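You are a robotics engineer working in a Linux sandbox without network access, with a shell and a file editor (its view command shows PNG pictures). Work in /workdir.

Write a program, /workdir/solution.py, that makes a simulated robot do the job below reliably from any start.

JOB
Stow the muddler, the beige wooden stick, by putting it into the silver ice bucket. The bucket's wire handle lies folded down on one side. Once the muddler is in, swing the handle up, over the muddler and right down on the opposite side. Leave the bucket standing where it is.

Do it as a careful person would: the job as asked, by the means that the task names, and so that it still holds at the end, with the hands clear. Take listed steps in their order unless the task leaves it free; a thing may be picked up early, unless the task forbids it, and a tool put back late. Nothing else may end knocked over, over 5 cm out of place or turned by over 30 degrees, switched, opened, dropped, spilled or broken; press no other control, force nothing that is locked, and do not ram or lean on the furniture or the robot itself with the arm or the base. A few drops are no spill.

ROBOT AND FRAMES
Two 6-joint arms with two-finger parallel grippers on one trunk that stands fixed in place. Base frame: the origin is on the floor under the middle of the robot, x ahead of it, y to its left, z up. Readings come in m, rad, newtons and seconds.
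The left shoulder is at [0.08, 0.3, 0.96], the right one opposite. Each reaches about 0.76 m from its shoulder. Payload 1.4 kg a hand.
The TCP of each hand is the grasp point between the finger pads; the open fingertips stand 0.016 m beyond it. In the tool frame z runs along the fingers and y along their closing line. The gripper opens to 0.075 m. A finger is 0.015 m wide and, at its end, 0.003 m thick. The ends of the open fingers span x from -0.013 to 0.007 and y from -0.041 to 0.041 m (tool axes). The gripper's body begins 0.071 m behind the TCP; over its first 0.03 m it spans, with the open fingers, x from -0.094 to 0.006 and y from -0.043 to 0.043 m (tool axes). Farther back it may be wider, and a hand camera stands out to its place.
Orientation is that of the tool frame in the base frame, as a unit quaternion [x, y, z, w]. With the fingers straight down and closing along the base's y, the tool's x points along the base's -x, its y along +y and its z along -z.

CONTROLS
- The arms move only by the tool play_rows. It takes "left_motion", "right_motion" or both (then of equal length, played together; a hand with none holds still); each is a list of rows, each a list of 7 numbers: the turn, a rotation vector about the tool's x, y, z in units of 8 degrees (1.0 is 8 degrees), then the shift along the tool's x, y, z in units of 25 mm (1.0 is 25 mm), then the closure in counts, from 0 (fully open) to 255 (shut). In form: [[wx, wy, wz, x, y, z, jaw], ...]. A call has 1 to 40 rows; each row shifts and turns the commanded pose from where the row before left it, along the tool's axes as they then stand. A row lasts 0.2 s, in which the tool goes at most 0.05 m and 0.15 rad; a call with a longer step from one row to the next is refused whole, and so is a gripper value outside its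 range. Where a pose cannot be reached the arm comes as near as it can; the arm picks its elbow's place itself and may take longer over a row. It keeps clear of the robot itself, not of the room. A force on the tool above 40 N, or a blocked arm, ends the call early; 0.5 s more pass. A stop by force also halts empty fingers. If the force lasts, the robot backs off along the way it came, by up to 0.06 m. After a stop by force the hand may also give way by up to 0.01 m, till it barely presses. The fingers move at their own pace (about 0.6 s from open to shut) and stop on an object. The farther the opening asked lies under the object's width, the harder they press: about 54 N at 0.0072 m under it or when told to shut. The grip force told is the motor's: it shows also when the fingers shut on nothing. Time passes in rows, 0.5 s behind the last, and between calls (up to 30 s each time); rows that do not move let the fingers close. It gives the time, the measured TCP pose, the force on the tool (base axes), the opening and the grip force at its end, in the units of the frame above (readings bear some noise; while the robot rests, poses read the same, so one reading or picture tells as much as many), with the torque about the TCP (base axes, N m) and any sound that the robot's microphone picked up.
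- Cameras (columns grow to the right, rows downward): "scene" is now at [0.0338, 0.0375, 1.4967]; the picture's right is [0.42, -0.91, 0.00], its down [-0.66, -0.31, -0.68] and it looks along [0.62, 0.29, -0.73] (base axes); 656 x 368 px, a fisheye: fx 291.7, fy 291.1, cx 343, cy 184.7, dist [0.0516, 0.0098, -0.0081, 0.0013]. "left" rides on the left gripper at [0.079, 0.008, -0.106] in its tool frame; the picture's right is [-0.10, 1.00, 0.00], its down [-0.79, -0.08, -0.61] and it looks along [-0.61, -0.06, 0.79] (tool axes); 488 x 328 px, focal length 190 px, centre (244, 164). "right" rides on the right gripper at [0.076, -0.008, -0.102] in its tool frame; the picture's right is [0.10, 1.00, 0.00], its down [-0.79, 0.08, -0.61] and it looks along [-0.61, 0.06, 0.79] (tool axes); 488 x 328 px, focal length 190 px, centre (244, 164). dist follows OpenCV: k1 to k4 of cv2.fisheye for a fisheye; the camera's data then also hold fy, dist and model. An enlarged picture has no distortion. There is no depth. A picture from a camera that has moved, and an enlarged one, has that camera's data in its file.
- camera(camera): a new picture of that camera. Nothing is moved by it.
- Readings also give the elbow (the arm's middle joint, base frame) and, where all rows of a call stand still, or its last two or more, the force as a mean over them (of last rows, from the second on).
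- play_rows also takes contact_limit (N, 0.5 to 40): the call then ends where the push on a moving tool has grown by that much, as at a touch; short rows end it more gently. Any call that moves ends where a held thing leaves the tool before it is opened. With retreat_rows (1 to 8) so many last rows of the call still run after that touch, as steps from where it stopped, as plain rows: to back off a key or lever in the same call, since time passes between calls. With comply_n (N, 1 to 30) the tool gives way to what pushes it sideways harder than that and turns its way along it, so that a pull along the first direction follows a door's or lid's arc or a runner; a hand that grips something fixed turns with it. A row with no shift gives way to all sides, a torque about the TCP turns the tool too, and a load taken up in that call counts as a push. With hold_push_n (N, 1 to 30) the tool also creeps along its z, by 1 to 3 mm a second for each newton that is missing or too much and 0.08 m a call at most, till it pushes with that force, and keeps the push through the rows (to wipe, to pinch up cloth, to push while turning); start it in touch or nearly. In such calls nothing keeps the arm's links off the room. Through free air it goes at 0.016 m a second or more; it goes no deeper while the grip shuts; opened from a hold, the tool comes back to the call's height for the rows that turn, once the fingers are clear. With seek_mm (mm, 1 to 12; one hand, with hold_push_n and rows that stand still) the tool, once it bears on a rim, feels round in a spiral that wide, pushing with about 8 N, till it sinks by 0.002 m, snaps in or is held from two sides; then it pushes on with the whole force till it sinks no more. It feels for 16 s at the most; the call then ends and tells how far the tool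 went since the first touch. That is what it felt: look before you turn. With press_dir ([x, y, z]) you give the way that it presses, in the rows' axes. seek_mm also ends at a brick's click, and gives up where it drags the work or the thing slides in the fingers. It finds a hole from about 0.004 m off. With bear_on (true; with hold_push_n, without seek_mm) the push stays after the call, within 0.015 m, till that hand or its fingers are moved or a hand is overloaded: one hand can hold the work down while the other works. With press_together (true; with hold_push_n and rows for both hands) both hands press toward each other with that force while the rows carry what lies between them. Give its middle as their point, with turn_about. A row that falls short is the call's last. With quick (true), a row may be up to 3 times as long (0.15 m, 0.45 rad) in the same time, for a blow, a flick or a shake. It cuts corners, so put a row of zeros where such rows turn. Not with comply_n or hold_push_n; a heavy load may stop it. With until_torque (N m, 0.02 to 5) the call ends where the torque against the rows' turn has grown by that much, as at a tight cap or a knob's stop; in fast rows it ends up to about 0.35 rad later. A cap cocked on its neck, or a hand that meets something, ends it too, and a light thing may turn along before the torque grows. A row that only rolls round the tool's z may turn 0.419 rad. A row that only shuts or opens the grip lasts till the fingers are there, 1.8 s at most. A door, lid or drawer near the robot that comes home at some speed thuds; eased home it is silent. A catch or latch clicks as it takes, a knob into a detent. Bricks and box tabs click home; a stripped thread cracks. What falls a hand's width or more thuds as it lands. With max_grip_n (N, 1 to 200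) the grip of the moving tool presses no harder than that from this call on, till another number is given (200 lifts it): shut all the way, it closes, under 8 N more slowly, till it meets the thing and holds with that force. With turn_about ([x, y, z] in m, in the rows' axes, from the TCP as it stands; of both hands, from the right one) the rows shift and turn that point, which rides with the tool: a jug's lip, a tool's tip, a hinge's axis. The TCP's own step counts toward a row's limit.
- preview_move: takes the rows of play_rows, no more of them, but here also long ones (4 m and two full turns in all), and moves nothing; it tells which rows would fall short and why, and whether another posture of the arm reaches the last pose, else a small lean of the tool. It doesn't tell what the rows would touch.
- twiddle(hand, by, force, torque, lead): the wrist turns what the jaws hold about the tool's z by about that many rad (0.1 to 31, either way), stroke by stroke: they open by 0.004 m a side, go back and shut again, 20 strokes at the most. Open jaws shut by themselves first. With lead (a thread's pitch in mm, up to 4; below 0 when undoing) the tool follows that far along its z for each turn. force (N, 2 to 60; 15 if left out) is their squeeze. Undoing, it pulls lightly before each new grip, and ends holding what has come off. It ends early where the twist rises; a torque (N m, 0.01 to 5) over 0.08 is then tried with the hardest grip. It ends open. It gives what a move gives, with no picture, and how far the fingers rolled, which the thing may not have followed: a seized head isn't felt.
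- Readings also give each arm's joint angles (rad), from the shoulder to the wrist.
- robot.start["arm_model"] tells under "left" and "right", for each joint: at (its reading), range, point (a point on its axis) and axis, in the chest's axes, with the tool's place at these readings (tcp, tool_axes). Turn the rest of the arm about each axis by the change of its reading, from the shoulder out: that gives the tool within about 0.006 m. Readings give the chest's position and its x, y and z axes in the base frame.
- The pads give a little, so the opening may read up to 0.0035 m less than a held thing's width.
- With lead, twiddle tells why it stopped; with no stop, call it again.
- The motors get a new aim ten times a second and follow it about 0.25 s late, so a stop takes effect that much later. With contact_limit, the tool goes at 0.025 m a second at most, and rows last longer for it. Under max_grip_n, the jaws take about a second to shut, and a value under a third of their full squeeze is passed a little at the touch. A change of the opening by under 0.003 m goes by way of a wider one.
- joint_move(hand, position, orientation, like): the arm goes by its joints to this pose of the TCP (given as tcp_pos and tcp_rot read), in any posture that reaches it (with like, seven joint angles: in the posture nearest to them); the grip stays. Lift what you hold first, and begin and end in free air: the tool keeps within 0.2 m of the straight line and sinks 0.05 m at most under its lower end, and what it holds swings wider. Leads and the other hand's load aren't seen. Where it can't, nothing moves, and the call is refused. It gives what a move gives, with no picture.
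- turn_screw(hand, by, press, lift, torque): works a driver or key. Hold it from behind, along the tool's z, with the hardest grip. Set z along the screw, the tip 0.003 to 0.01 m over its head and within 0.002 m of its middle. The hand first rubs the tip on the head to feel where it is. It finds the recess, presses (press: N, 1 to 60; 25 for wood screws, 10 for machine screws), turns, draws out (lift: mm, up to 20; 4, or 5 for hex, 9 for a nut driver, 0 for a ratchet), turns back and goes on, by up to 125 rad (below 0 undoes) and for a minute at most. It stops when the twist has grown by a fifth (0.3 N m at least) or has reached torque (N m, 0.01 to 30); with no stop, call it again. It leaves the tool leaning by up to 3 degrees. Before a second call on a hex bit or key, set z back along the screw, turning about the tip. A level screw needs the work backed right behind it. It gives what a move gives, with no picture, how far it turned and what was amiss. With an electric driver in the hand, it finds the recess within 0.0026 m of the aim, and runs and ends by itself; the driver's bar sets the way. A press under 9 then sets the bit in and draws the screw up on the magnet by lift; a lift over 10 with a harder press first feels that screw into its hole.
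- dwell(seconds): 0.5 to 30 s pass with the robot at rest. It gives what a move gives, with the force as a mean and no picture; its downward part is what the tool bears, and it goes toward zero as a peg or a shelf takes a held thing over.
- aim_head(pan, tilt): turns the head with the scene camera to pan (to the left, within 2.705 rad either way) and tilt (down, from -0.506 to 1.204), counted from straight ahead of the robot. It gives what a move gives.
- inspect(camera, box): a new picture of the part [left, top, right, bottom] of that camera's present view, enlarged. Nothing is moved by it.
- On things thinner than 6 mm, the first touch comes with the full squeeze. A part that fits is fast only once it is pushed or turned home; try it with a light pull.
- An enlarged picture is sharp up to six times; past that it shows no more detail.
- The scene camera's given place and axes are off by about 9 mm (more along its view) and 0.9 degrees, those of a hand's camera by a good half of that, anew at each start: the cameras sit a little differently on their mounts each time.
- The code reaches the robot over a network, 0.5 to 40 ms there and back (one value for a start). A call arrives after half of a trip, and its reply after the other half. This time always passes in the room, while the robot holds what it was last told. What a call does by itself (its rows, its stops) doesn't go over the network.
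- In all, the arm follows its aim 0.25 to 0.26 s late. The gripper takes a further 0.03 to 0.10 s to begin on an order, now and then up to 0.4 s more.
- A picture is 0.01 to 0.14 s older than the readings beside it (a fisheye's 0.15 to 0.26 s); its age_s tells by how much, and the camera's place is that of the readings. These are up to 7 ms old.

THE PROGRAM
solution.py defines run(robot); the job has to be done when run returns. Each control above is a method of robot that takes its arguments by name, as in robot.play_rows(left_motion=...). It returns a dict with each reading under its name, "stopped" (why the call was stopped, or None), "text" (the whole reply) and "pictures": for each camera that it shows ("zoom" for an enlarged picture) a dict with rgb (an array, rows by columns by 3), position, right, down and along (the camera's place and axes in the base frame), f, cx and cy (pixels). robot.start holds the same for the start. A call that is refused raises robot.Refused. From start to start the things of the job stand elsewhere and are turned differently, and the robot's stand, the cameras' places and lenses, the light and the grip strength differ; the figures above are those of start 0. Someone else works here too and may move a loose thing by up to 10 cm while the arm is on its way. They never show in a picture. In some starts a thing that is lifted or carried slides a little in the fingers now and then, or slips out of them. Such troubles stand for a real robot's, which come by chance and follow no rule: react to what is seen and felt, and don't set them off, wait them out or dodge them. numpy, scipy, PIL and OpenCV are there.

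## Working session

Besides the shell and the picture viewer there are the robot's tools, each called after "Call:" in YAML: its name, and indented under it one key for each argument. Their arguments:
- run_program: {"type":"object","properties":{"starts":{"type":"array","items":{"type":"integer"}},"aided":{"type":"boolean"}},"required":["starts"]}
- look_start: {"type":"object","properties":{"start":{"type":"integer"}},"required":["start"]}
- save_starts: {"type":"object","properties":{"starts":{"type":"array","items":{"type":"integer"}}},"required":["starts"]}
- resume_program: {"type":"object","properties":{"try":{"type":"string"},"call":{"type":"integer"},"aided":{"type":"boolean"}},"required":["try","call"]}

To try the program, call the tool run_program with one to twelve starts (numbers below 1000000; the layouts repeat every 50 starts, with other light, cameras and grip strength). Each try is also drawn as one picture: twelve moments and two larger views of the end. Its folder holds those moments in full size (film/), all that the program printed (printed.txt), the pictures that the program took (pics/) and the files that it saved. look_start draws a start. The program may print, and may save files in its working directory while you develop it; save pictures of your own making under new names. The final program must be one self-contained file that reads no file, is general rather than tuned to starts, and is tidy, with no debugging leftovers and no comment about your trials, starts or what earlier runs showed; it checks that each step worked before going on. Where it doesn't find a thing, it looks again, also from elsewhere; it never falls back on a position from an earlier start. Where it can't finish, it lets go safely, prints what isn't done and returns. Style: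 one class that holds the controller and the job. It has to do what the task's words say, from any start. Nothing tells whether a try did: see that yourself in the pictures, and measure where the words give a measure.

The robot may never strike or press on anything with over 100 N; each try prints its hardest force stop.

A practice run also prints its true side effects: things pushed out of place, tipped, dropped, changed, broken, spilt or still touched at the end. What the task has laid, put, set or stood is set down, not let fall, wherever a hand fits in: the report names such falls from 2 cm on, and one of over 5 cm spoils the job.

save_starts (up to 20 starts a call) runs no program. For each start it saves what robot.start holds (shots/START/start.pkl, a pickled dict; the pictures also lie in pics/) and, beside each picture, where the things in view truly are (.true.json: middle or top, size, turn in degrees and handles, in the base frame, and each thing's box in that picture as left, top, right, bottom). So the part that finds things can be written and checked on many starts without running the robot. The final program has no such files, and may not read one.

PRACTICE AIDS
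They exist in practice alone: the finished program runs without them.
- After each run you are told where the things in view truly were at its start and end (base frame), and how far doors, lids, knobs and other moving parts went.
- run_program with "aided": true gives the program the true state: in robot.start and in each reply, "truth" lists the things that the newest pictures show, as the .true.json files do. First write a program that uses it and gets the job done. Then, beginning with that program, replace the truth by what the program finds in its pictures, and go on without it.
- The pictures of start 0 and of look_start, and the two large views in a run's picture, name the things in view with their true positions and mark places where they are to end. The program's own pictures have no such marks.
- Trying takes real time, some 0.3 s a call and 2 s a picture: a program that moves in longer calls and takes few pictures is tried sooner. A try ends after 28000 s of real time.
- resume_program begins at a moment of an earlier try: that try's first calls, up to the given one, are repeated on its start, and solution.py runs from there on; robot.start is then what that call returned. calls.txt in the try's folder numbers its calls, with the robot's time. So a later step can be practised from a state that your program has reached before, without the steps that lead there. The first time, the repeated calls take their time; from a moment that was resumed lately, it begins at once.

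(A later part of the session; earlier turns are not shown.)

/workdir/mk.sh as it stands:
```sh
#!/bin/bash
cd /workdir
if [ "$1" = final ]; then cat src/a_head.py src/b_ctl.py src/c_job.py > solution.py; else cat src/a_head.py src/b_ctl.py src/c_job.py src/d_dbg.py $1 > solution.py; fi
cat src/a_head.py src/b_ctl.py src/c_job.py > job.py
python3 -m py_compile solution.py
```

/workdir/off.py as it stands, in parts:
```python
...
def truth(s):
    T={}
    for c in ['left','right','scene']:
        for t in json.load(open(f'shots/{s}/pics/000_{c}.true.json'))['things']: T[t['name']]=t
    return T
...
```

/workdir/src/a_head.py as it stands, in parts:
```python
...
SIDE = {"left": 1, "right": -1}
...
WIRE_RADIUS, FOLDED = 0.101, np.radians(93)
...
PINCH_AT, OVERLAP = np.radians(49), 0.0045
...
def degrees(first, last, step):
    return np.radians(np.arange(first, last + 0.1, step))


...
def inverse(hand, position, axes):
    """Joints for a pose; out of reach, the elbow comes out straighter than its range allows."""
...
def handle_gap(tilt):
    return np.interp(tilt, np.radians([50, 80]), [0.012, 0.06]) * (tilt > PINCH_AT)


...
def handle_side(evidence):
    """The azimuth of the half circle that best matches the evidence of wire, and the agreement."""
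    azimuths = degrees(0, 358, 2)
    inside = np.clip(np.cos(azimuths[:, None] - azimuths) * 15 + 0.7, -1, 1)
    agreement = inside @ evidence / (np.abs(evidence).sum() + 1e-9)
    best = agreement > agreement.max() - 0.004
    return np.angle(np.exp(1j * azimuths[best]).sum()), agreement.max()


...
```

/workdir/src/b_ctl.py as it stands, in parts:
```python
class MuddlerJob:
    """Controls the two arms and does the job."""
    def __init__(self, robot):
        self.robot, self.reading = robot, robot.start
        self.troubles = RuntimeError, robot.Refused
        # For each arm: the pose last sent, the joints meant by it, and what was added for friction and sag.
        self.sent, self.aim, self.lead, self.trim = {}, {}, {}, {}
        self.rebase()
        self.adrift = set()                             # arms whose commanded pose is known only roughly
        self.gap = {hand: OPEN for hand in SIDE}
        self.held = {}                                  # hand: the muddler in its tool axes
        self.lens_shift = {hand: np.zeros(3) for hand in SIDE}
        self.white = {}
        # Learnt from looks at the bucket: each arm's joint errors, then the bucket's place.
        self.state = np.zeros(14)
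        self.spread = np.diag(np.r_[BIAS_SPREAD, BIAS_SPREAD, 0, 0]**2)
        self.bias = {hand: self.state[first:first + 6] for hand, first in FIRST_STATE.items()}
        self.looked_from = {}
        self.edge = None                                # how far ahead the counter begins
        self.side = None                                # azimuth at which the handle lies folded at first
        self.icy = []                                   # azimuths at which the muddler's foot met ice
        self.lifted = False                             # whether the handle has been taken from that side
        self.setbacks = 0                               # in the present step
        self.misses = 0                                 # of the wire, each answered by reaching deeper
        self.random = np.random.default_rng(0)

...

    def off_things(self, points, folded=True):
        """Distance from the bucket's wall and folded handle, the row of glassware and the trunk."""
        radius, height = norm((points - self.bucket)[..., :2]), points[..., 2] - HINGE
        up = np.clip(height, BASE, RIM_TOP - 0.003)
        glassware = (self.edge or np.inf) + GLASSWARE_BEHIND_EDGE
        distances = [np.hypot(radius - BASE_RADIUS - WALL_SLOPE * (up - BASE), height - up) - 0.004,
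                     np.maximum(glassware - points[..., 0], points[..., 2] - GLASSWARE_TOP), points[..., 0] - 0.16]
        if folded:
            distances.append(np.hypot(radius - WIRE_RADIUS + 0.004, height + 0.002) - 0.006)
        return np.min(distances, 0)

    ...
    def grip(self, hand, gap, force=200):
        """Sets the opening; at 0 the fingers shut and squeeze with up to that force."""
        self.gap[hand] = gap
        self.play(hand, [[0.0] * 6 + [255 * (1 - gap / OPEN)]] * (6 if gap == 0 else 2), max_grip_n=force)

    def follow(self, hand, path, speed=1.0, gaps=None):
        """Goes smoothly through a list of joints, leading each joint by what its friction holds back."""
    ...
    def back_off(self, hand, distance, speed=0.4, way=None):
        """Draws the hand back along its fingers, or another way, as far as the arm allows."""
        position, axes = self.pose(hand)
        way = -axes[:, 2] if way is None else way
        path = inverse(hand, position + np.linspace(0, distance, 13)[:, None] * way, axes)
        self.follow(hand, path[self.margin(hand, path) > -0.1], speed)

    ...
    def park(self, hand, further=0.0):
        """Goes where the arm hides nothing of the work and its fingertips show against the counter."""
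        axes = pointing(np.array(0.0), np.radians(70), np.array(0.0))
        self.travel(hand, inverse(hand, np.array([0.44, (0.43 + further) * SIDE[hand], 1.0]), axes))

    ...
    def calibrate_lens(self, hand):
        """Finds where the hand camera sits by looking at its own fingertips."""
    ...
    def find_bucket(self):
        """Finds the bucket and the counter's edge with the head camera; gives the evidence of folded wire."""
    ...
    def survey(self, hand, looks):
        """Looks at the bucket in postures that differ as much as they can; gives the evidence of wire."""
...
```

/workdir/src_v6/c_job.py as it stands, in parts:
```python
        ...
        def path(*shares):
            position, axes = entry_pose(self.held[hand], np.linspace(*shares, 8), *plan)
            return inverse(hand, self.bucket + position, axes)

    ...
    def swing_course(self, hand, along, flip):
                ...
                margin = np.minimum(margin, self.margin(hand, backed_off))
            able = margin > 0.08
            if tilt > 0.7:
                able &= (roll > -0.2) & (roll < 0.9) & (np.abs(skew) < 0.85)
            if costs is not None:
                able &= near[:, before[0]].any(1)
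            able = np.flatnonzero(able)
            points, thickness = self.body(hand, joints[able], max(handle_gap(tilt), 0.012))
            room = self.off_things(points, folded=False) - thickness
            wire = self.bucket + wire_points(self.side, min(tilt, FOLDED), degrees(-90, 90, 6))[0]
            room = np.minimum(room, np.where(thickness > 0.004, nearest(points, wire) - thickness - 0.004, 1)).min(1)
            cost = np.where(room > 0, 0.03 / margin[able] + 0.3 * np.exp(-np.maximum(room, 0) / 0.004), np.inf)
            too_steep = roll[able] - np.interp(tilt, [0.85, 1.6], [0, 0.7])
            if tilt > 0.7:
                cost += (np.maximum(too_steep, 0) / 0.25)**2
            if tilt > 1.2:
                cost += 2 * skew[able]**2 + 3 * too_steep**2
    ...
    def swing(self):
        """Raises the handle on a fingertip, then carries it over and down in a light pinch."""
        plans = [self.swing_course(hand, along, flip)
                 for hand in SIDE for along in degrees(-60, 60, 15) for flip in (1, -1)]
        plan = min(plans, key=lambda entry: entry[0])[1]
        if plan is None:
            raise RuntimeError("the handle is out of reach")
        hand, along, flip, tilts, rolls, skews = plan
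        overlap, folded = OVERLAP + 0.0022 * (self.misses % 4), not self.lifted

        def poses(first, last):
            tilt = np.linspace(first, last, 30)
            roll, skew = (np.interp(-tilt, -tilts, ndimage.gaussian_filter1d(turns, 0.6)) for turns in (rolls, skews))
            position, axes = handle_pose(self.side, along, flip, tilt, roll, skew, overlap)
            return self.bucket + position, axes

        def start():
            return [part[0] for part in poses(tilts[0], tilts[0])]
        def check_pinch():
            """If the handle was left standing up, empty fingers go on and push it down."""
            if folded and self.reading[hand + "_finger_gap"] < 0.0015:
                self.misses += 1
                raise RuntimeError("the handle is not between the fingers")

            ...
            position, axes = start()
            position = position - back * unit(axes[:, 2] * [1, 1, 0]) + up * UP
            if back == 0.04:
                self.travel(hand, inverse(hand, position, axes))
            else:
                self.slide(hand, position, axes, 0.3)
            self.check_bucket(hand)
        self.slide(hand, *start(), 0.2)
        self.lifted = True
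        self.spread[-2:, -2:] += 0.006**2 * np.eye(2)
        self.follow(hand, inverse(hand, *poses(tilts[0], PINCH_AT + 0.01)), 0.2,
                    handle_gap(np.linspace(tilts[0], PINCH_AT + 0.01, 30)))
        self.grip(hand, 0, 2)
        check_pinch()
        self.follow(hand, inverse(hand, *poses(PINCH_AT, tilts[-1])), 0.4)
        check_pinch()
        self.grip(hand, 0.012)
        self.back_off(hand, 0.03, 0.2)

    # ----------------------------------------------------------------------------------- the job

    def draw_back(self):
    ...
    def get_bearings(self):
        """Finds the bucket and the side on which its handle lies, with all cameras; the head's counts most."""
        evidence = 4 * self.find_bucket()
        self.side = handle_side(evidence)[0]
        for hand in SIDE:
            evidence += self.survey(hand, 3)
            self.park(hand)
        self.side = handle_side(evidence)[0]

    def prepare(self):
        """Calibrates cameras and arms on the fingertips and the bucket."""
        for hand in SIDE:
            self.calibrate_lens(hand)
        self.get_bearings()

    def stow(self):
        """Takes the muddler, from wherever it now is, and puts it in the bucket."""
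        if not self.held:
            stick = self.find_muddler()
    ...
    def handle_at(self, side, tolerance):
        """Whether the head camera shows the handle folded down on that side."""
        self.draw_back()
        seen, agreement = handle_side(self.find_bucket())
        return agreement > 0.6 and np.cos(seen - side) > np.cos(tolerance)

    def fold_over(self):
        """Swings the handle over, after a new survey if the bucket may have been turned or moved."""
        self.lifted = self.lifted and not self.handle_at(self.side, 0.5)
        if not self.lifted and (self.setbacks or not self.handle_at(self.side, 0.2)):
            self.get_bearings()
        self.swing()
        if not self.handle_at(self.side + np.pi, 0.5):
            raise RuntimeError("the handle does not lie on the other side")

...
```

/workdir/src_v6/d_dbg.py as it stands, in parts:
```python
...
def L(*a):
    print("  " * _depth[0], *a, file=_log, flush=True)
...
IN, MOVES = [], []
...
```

```bash
cd /workdir; python3 - <<'E'
def sub(p,a,b):
    s=open(p).read(); assert s.count(a)==1,(p,a,s.count(a)); open(p,'w').write(s.replace(a,b))
A,B,C='src/a_head.py','src/b_ctl.py','src/c_job.py'
sub(A,'''    """The azimuth of the half circle that best matches the evidence of wire, and the agreement."""''',
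'''    """The azimuth of the half circle in which the folded wire shows; None if there is none."""''')
sub(A,'''    best = agreement > agreement.max() - 0.004
    return np.angle(np.exp(1j * azimuths[best]).sum()), agreement.max()
''','''    side = np.angle(np.exp(1j * azimuths[agreement > agreement.max() - 0.004]).sum())
    return side if agreement.max() > 0.7 and evidence[np.cos(azimuths - side) > 0].sum() > 4 else None
''')
sub(B,'''        self.side = None                                # azimuth at which the handle lies folded at first
        self.icy = []                                   # azimuths at which the muddler's foot met ice
        self.lifted = False                             # whether the handle has been taken from that side
''','''        self.side = None                                # azimuth at which the handle was last seen folded
        self.first_side = None
        self.folded = True                              # False while the handle seems to stand up
        self.icy = []                                   # azimuths at which the muddler's foot met ice
''')
sub(B,'''    def off_things(self, points, folded=True):
        """Distance from the bucket's wall and folded handle, the row of glassware and the trunk."""''',
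'''    def off_things(self, points, handle=True):
        """Distance from the bucket's wall and handle, the row of glassware and the trunk."""''')
sub(B,'''        if folded:
            distances.append(np.hypot(radius - WIRE_RADIUS + 0.004, height + 0.002) - 0.006)
''','''        if handle:
            distances.append(np.hypot(radius - WIRE_RADIUS + 0.004, height + 0.002) - 0.006 if self.folded
                             else np.hypot(radius, height) - WIRE_RADIUS - 0.002)
''')
sub(C,"folded=False","handle=False")
sub(C,'''        overlap, folded = OVERLAP + 0.0022 * (self.misses % 4), not self.lifted
''','''        overlap = OVERLAP + 0.0022 * (self.misses % 4)
''')
sub(C,'''            if folded and self.reading[hand + "_finger_gap"] < 0.0015:
''','''            if self.reading[hand + "_finger_gap"] > 0.007:
                raise RuntimeError("what the fingers hold is too thick for the handle")
            if self.folded and self.reading[hand + "_finger_gap"] < 0.0015:
''')
sub(C,'''        self.lifted = True
        self.spread[-2:, -2:] += 0.006**2 * np.eye(2)
        self.follow(hand, inverse(hand, *poses(tilts[0], PINCH_AT + 0.01)), 0.2,
                    handle_gap(np.linspace(tilts[0], PINCH_AT + 0.01, 30)))
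        self.grip(hand, 0, 2)
        check_pinch()
        self.follow(hand, inverse(hand, *poses(PINCH_AT, tilts[-1])), 0.4)
        check_pinch()
        self.grip(hand, 0.012)
        self.back_off(hand, 0.03, 0.2)
''','''        self.spread[-2:, -2:] += 0.006**2 * np.eye(2)
        try:
            self.follow(hand, inverse(hand, *poses(tilts[0], PINCH_AT + 0.01)), 0.2,
                        handle_gap(np.linspace(tilts[0], PINCH_AT + 0.01, 30)))
            self.grip(hand, 0, 2)
            check_pinch()
            self.follow(hand, inverse(hand, *poses(PINCH_AT, tilts[-1])), 0.4)
            check_pinch()
        finally:
            self.grip(hand, float(np.clip(2.5 * self.reading[hand + "_finger_gap"], 0.012, 0.06)))
            self.back_off(hand, 0.03, 0.2)
''')
sub(C,'''        """Finds the bucket and the side on which its handle lies, with all cameras; the head's counts most."""
        evidence = 4 * self.find_bucket()
        self.side = handle_side(evidence)[0]
        for hand in SIDE:
            evidence += self.survey(hand, 3)
            self.park(hand)
        self.side = handle_side(evidence)[0]
''','''        """Finds the bucket, and whether and on which side its handle lies folded, with all cameras."""
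        def note_handle():
            seen = handle_side(evidence)
            self.folded, self.side = seen is not None, known if seen is None else seen

        known, evidence = self.side, self.find_bucket()
        note_handle()
        for hand in SIDE:
            evidence += self.survey(hand, 3)
            self.park(hand)
            note_handle()
''')
sub(C,'''            self.calibrate_lens(hand)
        self.get_bearings()
''','''            self.calibrate_lens(hand)
        self.get_bearings()
        if not self.folded:
            raise RuntimeError("the bucket's handle is not to be seen")
        self.first_side = self.side
''')
sub(C,'''        seen, agreement = handle_side(self.find_bucket())
        return agreement > 0.6 and np.cos(seen - side) > np.cos(tolerance)
''','''        seen = handle_side(self.find_bucket())
        return seen is not None and np.cos(seen - side) > np.cos(tolerance)
''')
sub(C,'''        """Swings the handle over, after a new survey if the bucket may have been turned or moved."""
        self.lifted = self.lifted and not self.handle_at(self.side, 0.5)
        if not self.lifted and (self.setbacks or not self.handle_at(self.side, 0.2)):
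            self.get_bearings()
''','''        """Swings the handle over; after a setback, or if the bucket seems turned, all cameras look first."""
        if self.setbacks or not self.handle_at(self.side, 0.25):
            self.get_bearings()
            if self.folded and np.cos(self.side - self.first_side) < 0:
                return
''')
E
cat > src/x_side.py <<'E'

# harness: no muddler; the first swing is spoilt, by a wrong side or by letting go on the way
MuddlerJob.stow = lambda s: None
_hs = handle_side
def handle_side(ev):
    r = _hs(ev); A = degrees(0, 358, 2)
    L("SIDE", r if r is None else round(np.degrees(r)), "net", r is not None and round(ev[np.cos(A - r) > 0].sum()), "pos", round(ev[ev > 0].sum()), "best", round(max(ev[np.cos(A - a) > 0].sum() for a in A)))
    return r
_sw, _fo, COUNT = MuddlerJob.swing, MuddlerJob.follow, []
def sw(s):
    COUNT.append(1)
    if len(COUNT) == 1:
        s.mode = MODES[min(MODES, key=lambda y: abs(y - s.robot.truth["ice bucket"]["yaw"]))]; L("MODE", s.mode)
        if s.mode[0] == "side": s.side += np.radians(s.mode[1])
    return _sw(s)
def fo(s, hand, path, *a, **k):
    if len(COUNT) == 1 and IN and a and a[0] == 0.4 and len(path) == 30 and s.mode[0] == "drop":
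        _fo(s, hand, path[:int(round((49 - s.mode[1]) / 117 * 29)) + 1], *a, **k)
        raise RuntimeError("harness")
    return _fo(s, hand, path, *a, **k)
MuddlerJob.swing, MuddlerJob.follow = sw, fo
MODES = {-144: ("side", -42), -31: ("drop", 0), -96: ("drop", -12), -118: ("side", 25), -156: ("drop", 10), -66: ("drop", -35)}
E
./mk.sh src/x_side.py && echo built
```

```text
built
```

Call:
run_program:
  starts: [230,203,211,219,207,242]
  aided: true

```text
start 230: the program ran to its end; ended at 259 s after 104 calls; force stops 0; side effects: ice bucket was pushed out of place; picture: runs/052_start230/film.png
truly, at the start (base frame, m): muddler middle [0.632, -0.047, 0.834], turned 171.0 degrees; ice bucket middle [0.622, 0.208, 0.915], turned -144.0 degrees; ice bucket handle middle [0.585, 0.26, 0.987], turned to 93.0 degrees (shut 93.0, open -93.0); jigger middle [0.83, -0.285, 0.864], turned -90.0 degrees; top tool unit drawer middle [0.78, -0.172, 0.692], slid to 0.0 (shut 0.0, open 0.475)
truly, at the end (base frame, m): muddler middle [0.632, -0.047, 0.834], turned 171.0 degrees; ice bucket middle [0.611, 0.165, 0.915], turned -180.0 degrees; ice bucket handle middle [0.613, 0.101, 0.987], turned to -93.0 degrees (shut 93.0, open -93.0); shot glass middle [0.835, 0.48, 0.85], turned -90.0 degrees; tumbler middle [0.845, -0.4, 0.866], turned -90.0 degrees; shot glass middle [0.835, 0.56, 0.85], turned -90.0 degrees; jigger middle [0.83, -0.285, 0.864], turned -90.0 degrees
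truly, parts that move: ice bucket handle turns from 93 (shut) to -93 (open) degrees: 93 at the start, -93 to 93 on the way, -93 at the end; top tool unit drawer slides from 0 (shut) to 475 (open) mm: 0 at the start, 0 to 0 on the way, 0 at the end
Done: the muddler is in the bucket and the handle lies on the other side.

start 203: the program ran to its end; ended at 184 s after 71 calls; force stops 0; side effects: none; picture: runs/052_start203/film.png
truly, at the start (base frame, m): muddler middle [0.612, -0.294, 0.834], turned 143.0 degrees; ice bucket middle [0.585, 0.082, 0.915], turned -31.0 degrees; ice bucket handle middle [0.551, 0.028, 0.987], turned to 93.0 degrees (shut 93.0, open -93.0); jigger middle [0.78, -0.285, 0.864], turned -90.0 degrees; garnish dish middle [0.795, 0.28, 0.835], turned -88.0 degrees; top tool unit drawer middle [0.73, -0.172, 0.692], slid to 0.0 (shut 0.0, open 0.475); bar spoon middle [0.755, -0.086, 0.824], turned -88.0 degrees; tumbler middle [0.795, -0.4, 0.866], turned -90.0 degrees; shot glass middle [0.785, 0.48, 0.85], turned -90.0 degrees
truly, at the end (base frame, m): muddler middle [0.612, -0.294, 0.834], turned 143.0 degrees; ice bucket middle [0.589, 0.087, 0.915], turned -30.0 degrees; ice bucket handle middle [0.62, 0.143, 0.987], turned to -93.0 degrees (shut 93.0, open -93.0); shot glass middle [0.785, 0.48, 0.85], turned -90.0 degrees; cocktail cherry middle [0.779, 0.316, 0.833], turned -40.0 degrees; tumbler middle [0.795, -0.4, 0.866], turned -90.0 degrees; shot glass middle [0.785, 0.56, 0.85], turned -90.0 degrees; jigger middle [0.78, -0.285, 0.864], turned -90.0 degrees; tumbler middle [0.807, -0.52, 0.866], turned -90.0 degrees; cocktail cherry middle [0.811, 0.35, 0.833], turned -90.0 degrees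; cocktail cherry middle [0.779, 0.248, 0.833], turned 60.0 degrees; garnish dish middle [0.795, 0.28, 0.835], turned -88.0 degrees; cocktail cherry middle [0.811, 0.282, 0.833], turned 10.0 degrees; tumbler middle [0.795, -0.64, 0.866], turned -90.0 degrees
truly, parts that move: ice bucket handle turns from 93 (shut) to -93 (open) degrees: 93 at the start, -93 to 93 on the way, -93 at the end; top tool unit drawer slides from 0 (shut) to 475 (open) mm: 0 at the start, 0 to 0 on the way, 0 at the end
Done: the muddler is in the bucket and the handle lies on the other side.

start 211: the program ran to its end; ended at 255 s after 101 calls; force stops 0; side effects: none; picture: runs/052_start211/film.png
truly, at the start (base frame, m): muddler middle [0.689, -0.199, 0.834], turned 2.0 degrees; ice bucket middle [0.588, 0.141, 0.915], turned -96.0 degrees; ice bucket handle middle [0.525, 0.149, 0.987], turned to 93.0 degrees (shut 93.0, open -93.0); jigger middle [0.78, -0.285, 0.864], turned -90.0 degrees; garnish dish middle [0.795, 0.28, 0.835], turned -88.0 degrees; top tool unit drawer middle [0.73, -0.172, 0.692], slid to 0.0 (shut 0.0, open 0.475); tumbler middle [0.795, -0.4, 0.866], turned -90.0 degrees; shot glass middle [0.785, 0.48, 0.85], turned -90.0 degrees
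truly, at the end (base frame, m): muddler middle [0.689, -0.199, 0.834], turned 2.0 degrees; ice bucket middle [0.621, 0.138, 0.915], turned -104.0 degrees; ice bucket handle middle [0.683, 0.124, 0.987], turned to -93.0 degrees (shut 93.0, open -93.0); ice cube middle [0.579, 0.126, 0.836], turned -157.0 degrees; ice cube middle [0.621, 0.138, 0.836], turned -97.0 degrees; shot glass middle [0.785, 0.48, 0.85], turned -90.0 degrees; ice cube middle [0.663, 0.15, 0.836], turned 23.0 degrees; cocktail cherry middle [0.779, 0.316, 0.833], turned -40.0 degrees; shot glass middle [0.785, 0.56, 0.85], turned -90.0 degrees; tumbler middle [0.795, -0.4, 0.866], turned -90.0 degrees; ice cube middle [0.611, 0.096, 0.836], turned -97.0 degrees; cocktail cherry middle [0.811, 0.35, 0.833], turned -90.0 degrees; ice cube middle [0.654, 0.108, 0.836], turned -37.0 degrees; jigger middle [0.78, -0.285, 0.864], turned -90.0 degrees; garnish dish middle [0.795, 0.28, 0.835], turned -88.0 degrees; tumbler middle [0.807, -0.52, 0.866], turned -90.0 degrees
truly, parts that move: ice bucket handle turns from 93 (shut) to -93 (open) degrees: 93 at the start, -93 to 93 on the way, -93 at the end; top tool unit drawer slides from 0 (shut) to 475 (open) mm: 0 at the start, 0 to 0 on the way, 0 at the end
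Done: the muddler is in the bucket and the handle lies on the other side.

start 219: the program ran to its end; ended at 266 s after 101 calls; force stops 0; side effects: none; picture: runs/052_start219/film.png
truly, at the start (base frame, m): muddler middle [0.551, -0.026, 0.834], turned 124.0 degrees; ice bucket middle [0.579, 0.211, 0.915], turned -118.0 degrees; ice bucket handle middle [0.523, 0.242, 0.987], turned to 93.0 degrees (shut 93.0, open -93.0); jigger middle [0.78, -0.235, 0.864], turned -90.0 degrees; tumbler middle [0.795, -0.35, 0.866], turned -90.0 degrees; garnish dish middle [0.795, 0.33, 0.835], turned -88.0 degrees; top tool unit drawer middle [0.73, -0.122, 0.692], slid to 0.0 (shut 0.0, open 0.475); bar spoon middle [0.755, -0.019, 0.824], turned -88.0 degrees; tumbler middle [0.807, -0.47, 0.866], turned -90.0 degrees
truly, at the end (base frame, m): muddler middle [0.551, -0.026, 0.834], turned 124.0 degrees; ice bucket middle [0.588, 0.215, 0.915], turned -112.0 degrees; ice bucket handle middle [0.647, 0.192, 0.987], turned to -93.0 degrees (shut 93.0, open -93.0); ice cube middle [0.605, 0.257, 0.836], turned 75.0 degrees; ice cube middle [0.632, 0.225, 0.836], turned 15.0 degrees; ice cube middle [0.614, 0.184, 0.836], turned -45.0 degrees; shot glass middle [0.785, 0.53, 0.85], turned -90.0 degrees; tumbler middle [0.795, -0.35, 0.866], turned -90.0 degrees; tumbler middle [0.807, -0.47, 0.866], turned -90.0 degrees; garnish dish middle [0.795, 0.33, 0.835], turned -88.0 degrees; jigger middle [0.78, -0.235, 0.864], turned -90.0 degrees; cocktail cherry middle [0.811, 0.332, 0.833], turned 10.0 degrees; shot glass middle [0.785, 0.61, 0.85], turned -90.0 degrees; tumbler middle [0.795, -0.59, 0.866], turned -90.0 degrees
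truly, parts that move: ice bucket handle turns from 93 (shut) to -93 (open) degrees: 93 at the start, -93 to 93 on the way, -93 at the end; top tool unit drawer slides from 0 (shut) to 475 (open) mm: 0 at the start, 0 to 0 on the way, 0 at the end
Done: the muddler is in the bucket and the handle lies on the other side.

start 207: the program ran to its end; ended at 280 s after 106 calls; force stops 0; side effects: none; picture: runs/052_start207/film.png
truly, at the start (base frame, m): muddler middle [0.634, -0.367, 0.834], turned -145.0 degrees; ice bucket middle [0.579, -0.057, 0.915], turned -156.0 degrees; ice bucket handle middle [0.554, 0.002, 0.987], turned to 93.0 degrees (shut 93.0, open -93.0); garnish dish middle [0.795, 0.23, 0.835], turned -88.0 degrees; shot glass middle [0.785, 0.43, 0.85], turned -90.0 degrees; shot glass middle [0.785, 0.51, 0.85], turned -90.0 degrees
truly, at the end (base frame, m): muddler middle [0.634, -0.367, 0.834], turned -145.0 degrees; ice bucket middle [0.584, -0.081, 0.915], turned -152.0 degrees; ice bucket handle middle [0.615, -0.137, 0.987], turned to -93.0 degrees (shut 93.0, open -93.0); jigger middle [0.78, -0.335, 0.864], turned -90.0 degrees; shot glass middle [0.785, 0.43, 0.85], turned -90.0 degrees; tumbler middle [0.795, -0.45, 0.866], turned -90.0 degrees; shot glass middle [0.785, 0.51, 0.85], turned -90.0 degrees; tumbler middle [0.807, -0.57, 0.866], turned -90.0 degrees; bar spoon middle [0.755, -0.142, 0.824], turned -88.0 degrees; garnish dish middle [0.795, 0.23, 0.835], turned -88.0 degrees
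truly, parts that move: ice bucket handle turns from 93 (shut) to -93 (open) degrees: 93 at the start, -93 to 93 on the way, -93 at the end; top tool unit drawer slides from 0 (shut) to 475 (open) mm: 0 at the start, 0 to 0 on the way, 0 at the end
Done: the muddler is in the bucket and the handle lies on the other side.

start 242: the program ran to its end; ended at 201 s after 74 calls; force stops 0; side effects: none; picture: runs/052_start242/film.png
truly, at the start (base frame, m): muddler middle [0.538, -0.152, 0.834], turned 115.0 degrees; ice bucket middle [0.572, 0.144, 0.915], turned -66.0 degrees; ice bucket handle middle [0.513, 0.119, 0.987], turned to 93.0 degrees (shut 93.0, open -93.0); tumbler middle [0.807, -0.32, 0.866], turned -90.0 degrees; tumbler middle [0.795, -0.2, 0.866], turned -90.0 degrees; tumbler middle [0.795, -0.44, 0.866], turned -90.0 degrees; bar spoon middle [0.755, 0.106, 0.824], turned -88.0 degrees; garnish dish middle [0.795, 0.48, 0.835], turned -88.0 degrees; jigger middle [0.78, -0.085, 0.864], turned -90.0 degrees
truly, at the end (base frame, m): muddler middle [0.538, -0.152, 0.834], turned 115.0 degrees; ice bucket middle [0.573, 0.145, 0.915], turned -66.0 degrees; ice bucket handle middle [0.631, 0.172, 0.987], turned to -93.0 degrees (shut 93.0, open -93.0); soda button middle [0.615, -0.69, 0.861], slid to -0.0 (shut 0.0, open 0.004); cola button middle [0.615, -0.749, 0.861], slid to -0.0 (shut 0.0, open 0.004); garnish dish middle [0.795, 0.48, 0.835], turned -88.0 degrees; tumbler middle [0.795, -0.44, 0.866], turned -90.0 degrees; cocktail cherry middle [0.811, 0.414, 0.833], turned 110.0 degrees; tumbler middle [0.807, -0.32, 0.866], turned -90.0 degrees; coaster middle [0.81, -0.56, 0.823], turned -90.0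 degrees; mixer main switch middle [0.61, -0.822, 0.866], turned to 90.0 degrees (shut 0.0, open 90.0); shot glass middle [0.785, 0.68, 0.85], turned -90.0 degrees
truly, parts that move: ice bucket handle turns from 93 (shut) to -93 (open) degrees: 93 at the start, -93 to 93 on the way, -93 at the end; mixer main switch turns from 0 (shut) to 90 (open) degrees: 90 at the start, 90 to 90 on the way, 90 at the end; soda button slides from 0 (shut) to 4 (open) mm: -0 at the start, -0 to -0 on the way, -0 at the end; cola button slides from 0 (shut) to 4 (open) mm: -0 at the start, -0 to -0 on the way, -0 at the end; top tool unit drawer slides from 0 (shut) to 475 (open) mm: 0 at the start, 0 to 0 on the way, 0 at the end
Done: the muddler is in the bucket and the handle lies on the other side.
```

```bash
cd /workdir; cat > sd.py <<'E'
import sys,glob,re
for d in sorted(glob.glob('runs/%s_start*'%sys.argv[1])):
    print('\n==',d[5:],end=' ')
    for l in open(d+'/log.txt'):
        l=l.strip()
        if l.startswith('SIDE'): print('S'+l[5:].replace(' net ','/').replace(' pos ','/').replace(' best ','/').replace('/False',''),end=' ')
        elif l.startswith('MODE'): print(l,end=' ')
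        elif l.startswith(('EXC','!!')): print('\n   ',l[:110],end=' ')
        elif '(0, 2)' in l: print('pinch',l.split('(0, 2), ')[1].split(',')[0],end=' ')
        elif l.startswith('TRUE'): last=l
        elif 'find_bucket' in l: m=re.search(r'true \(\[(.*?), 0.9\d+\], (.*?)\)',l); print('[%s|%s]'%m.groups() if m else '?',end=' ')
E
python3 sd.py 052
```

```text
== 052_start203 [0.585, 0.082|-121.0, 0, 93.0] S-121/68/69/69 S-120/173/178/178 S-120/338/343/343 [0.585, 0.082|-121.0, 0, 93.0] S-121/68/69/69 MODE ('drop', 0) pinch 0.0042 
    EXC fold_over RuntimeError('harness') 1482 [0.589, 0.087|-120.0, 0, -93.0] S59/29/31/30 S59/76/80/79 S59/118/122/122 
== 052_start207 [0.579, -0.057|114.0, 0, 93.0] S115/64/64/64 S115/185/185/185 S113/251/254/254 [0.579, -0.057|114.0, 0, 93.0] S115/64/64/64 MODE ('drop', 10) pinch 0.004 
    EXC fold_over RuntimeError('harness') 1482 [0.581, -0.062|115.0, 0, 15.8] SNone/1/-5 SNone/7/-20 SNone/0/-56 pinch 0.0 [0.584, -0.081|118.0, 0, -93.0] S-61/30/31/31 
== 052_start211 [0.588, 0.141|174.0, 0, 93.0] S175/82/83/83 S173/231/236/232 S173/384/390/387 [0.588, 0.141|174.0, 0, 93.0] S175/83/84/84 MODE ('drop', -12) pinch 0.0039 
    EXC fold_over RuntimeError('harness') 1482 [0.601, 0.14|167.0, 0, -4.8] SNone/7/-5 SNone/11/-12 SNone/11/-21 pinch 0.0 [0.621, 0.138|166.0, 0, -93.0] S-27/20/26/21 
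== 052_start219 [0.579, 0.211|152.0, 0, 93.0] S154/70/71/70 S151/250/252/252 S151/305/309/307 [0.579, 0.211|152.0, 0, 93.0] S154/70/71/70 MODE ('side', 25) pinch 0.0074 
    EXC fold_over RuntimeError('what the fingers hold is too thick for the handle') 1229 [0.586, 0.215|158.0, 0, 93.0] S161/71/72/72 S161/235/242/236 S157/301/309/303 pinch 0.0044 [0.588, 0.215|158.0, 0, -93.0] S-21/26/28/27 
== 052_start230 [0.622, 0.208|126.0, 0, 93.0] S127/56/57/57 S125/174/178/177 S124/178/182/181 [0.622, 0.208|126.0, 0, 93.0] S127/56/57/57 MODE ('side', -42) 
    !! 50 play_rows stopped in row 5 (left hand): the held thing left the tool; the commanded pose is now the meas 
    EXC fold_over RuntimeError('a move of the left arm failed: stopped in row 5 (left hand): the held thing left t [0.615, 0.178|101.0, 0, 93.0] S99/42/44/43 S99/125/128/128 S97/133/138/138 pinch 0.0042 [0.611, 0.165|90.0, 0, -93.0] S-87/52/54/53 
== 052_start242 [0.572, 0.144|-156.0, 0, 93.0] S-159/90/95/91 S-155/219/230/222 S-155/379/392/383 [0.572, 0.144|-156.0, 0, 93.0] S-159/90/95/91 MODE ('drop', -35) pinch 0.0042 
    EXC fold_over RuntimeError('harness') 1482 [0.573, 0.145|-156.0, 0, -93.0] S21/8/11/8 S21/61/64/62 S24/91/92/91 
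```

```bash
cd /workdir; ./mk.sh final; awk 'length>120{print FILENAME": "FNR}' solution.py; grep -n "lifted" solution.py; cp solution.py final_v7.py; rm -rf src_v7; cp -r src src_v7
```

```text
(no output)
```

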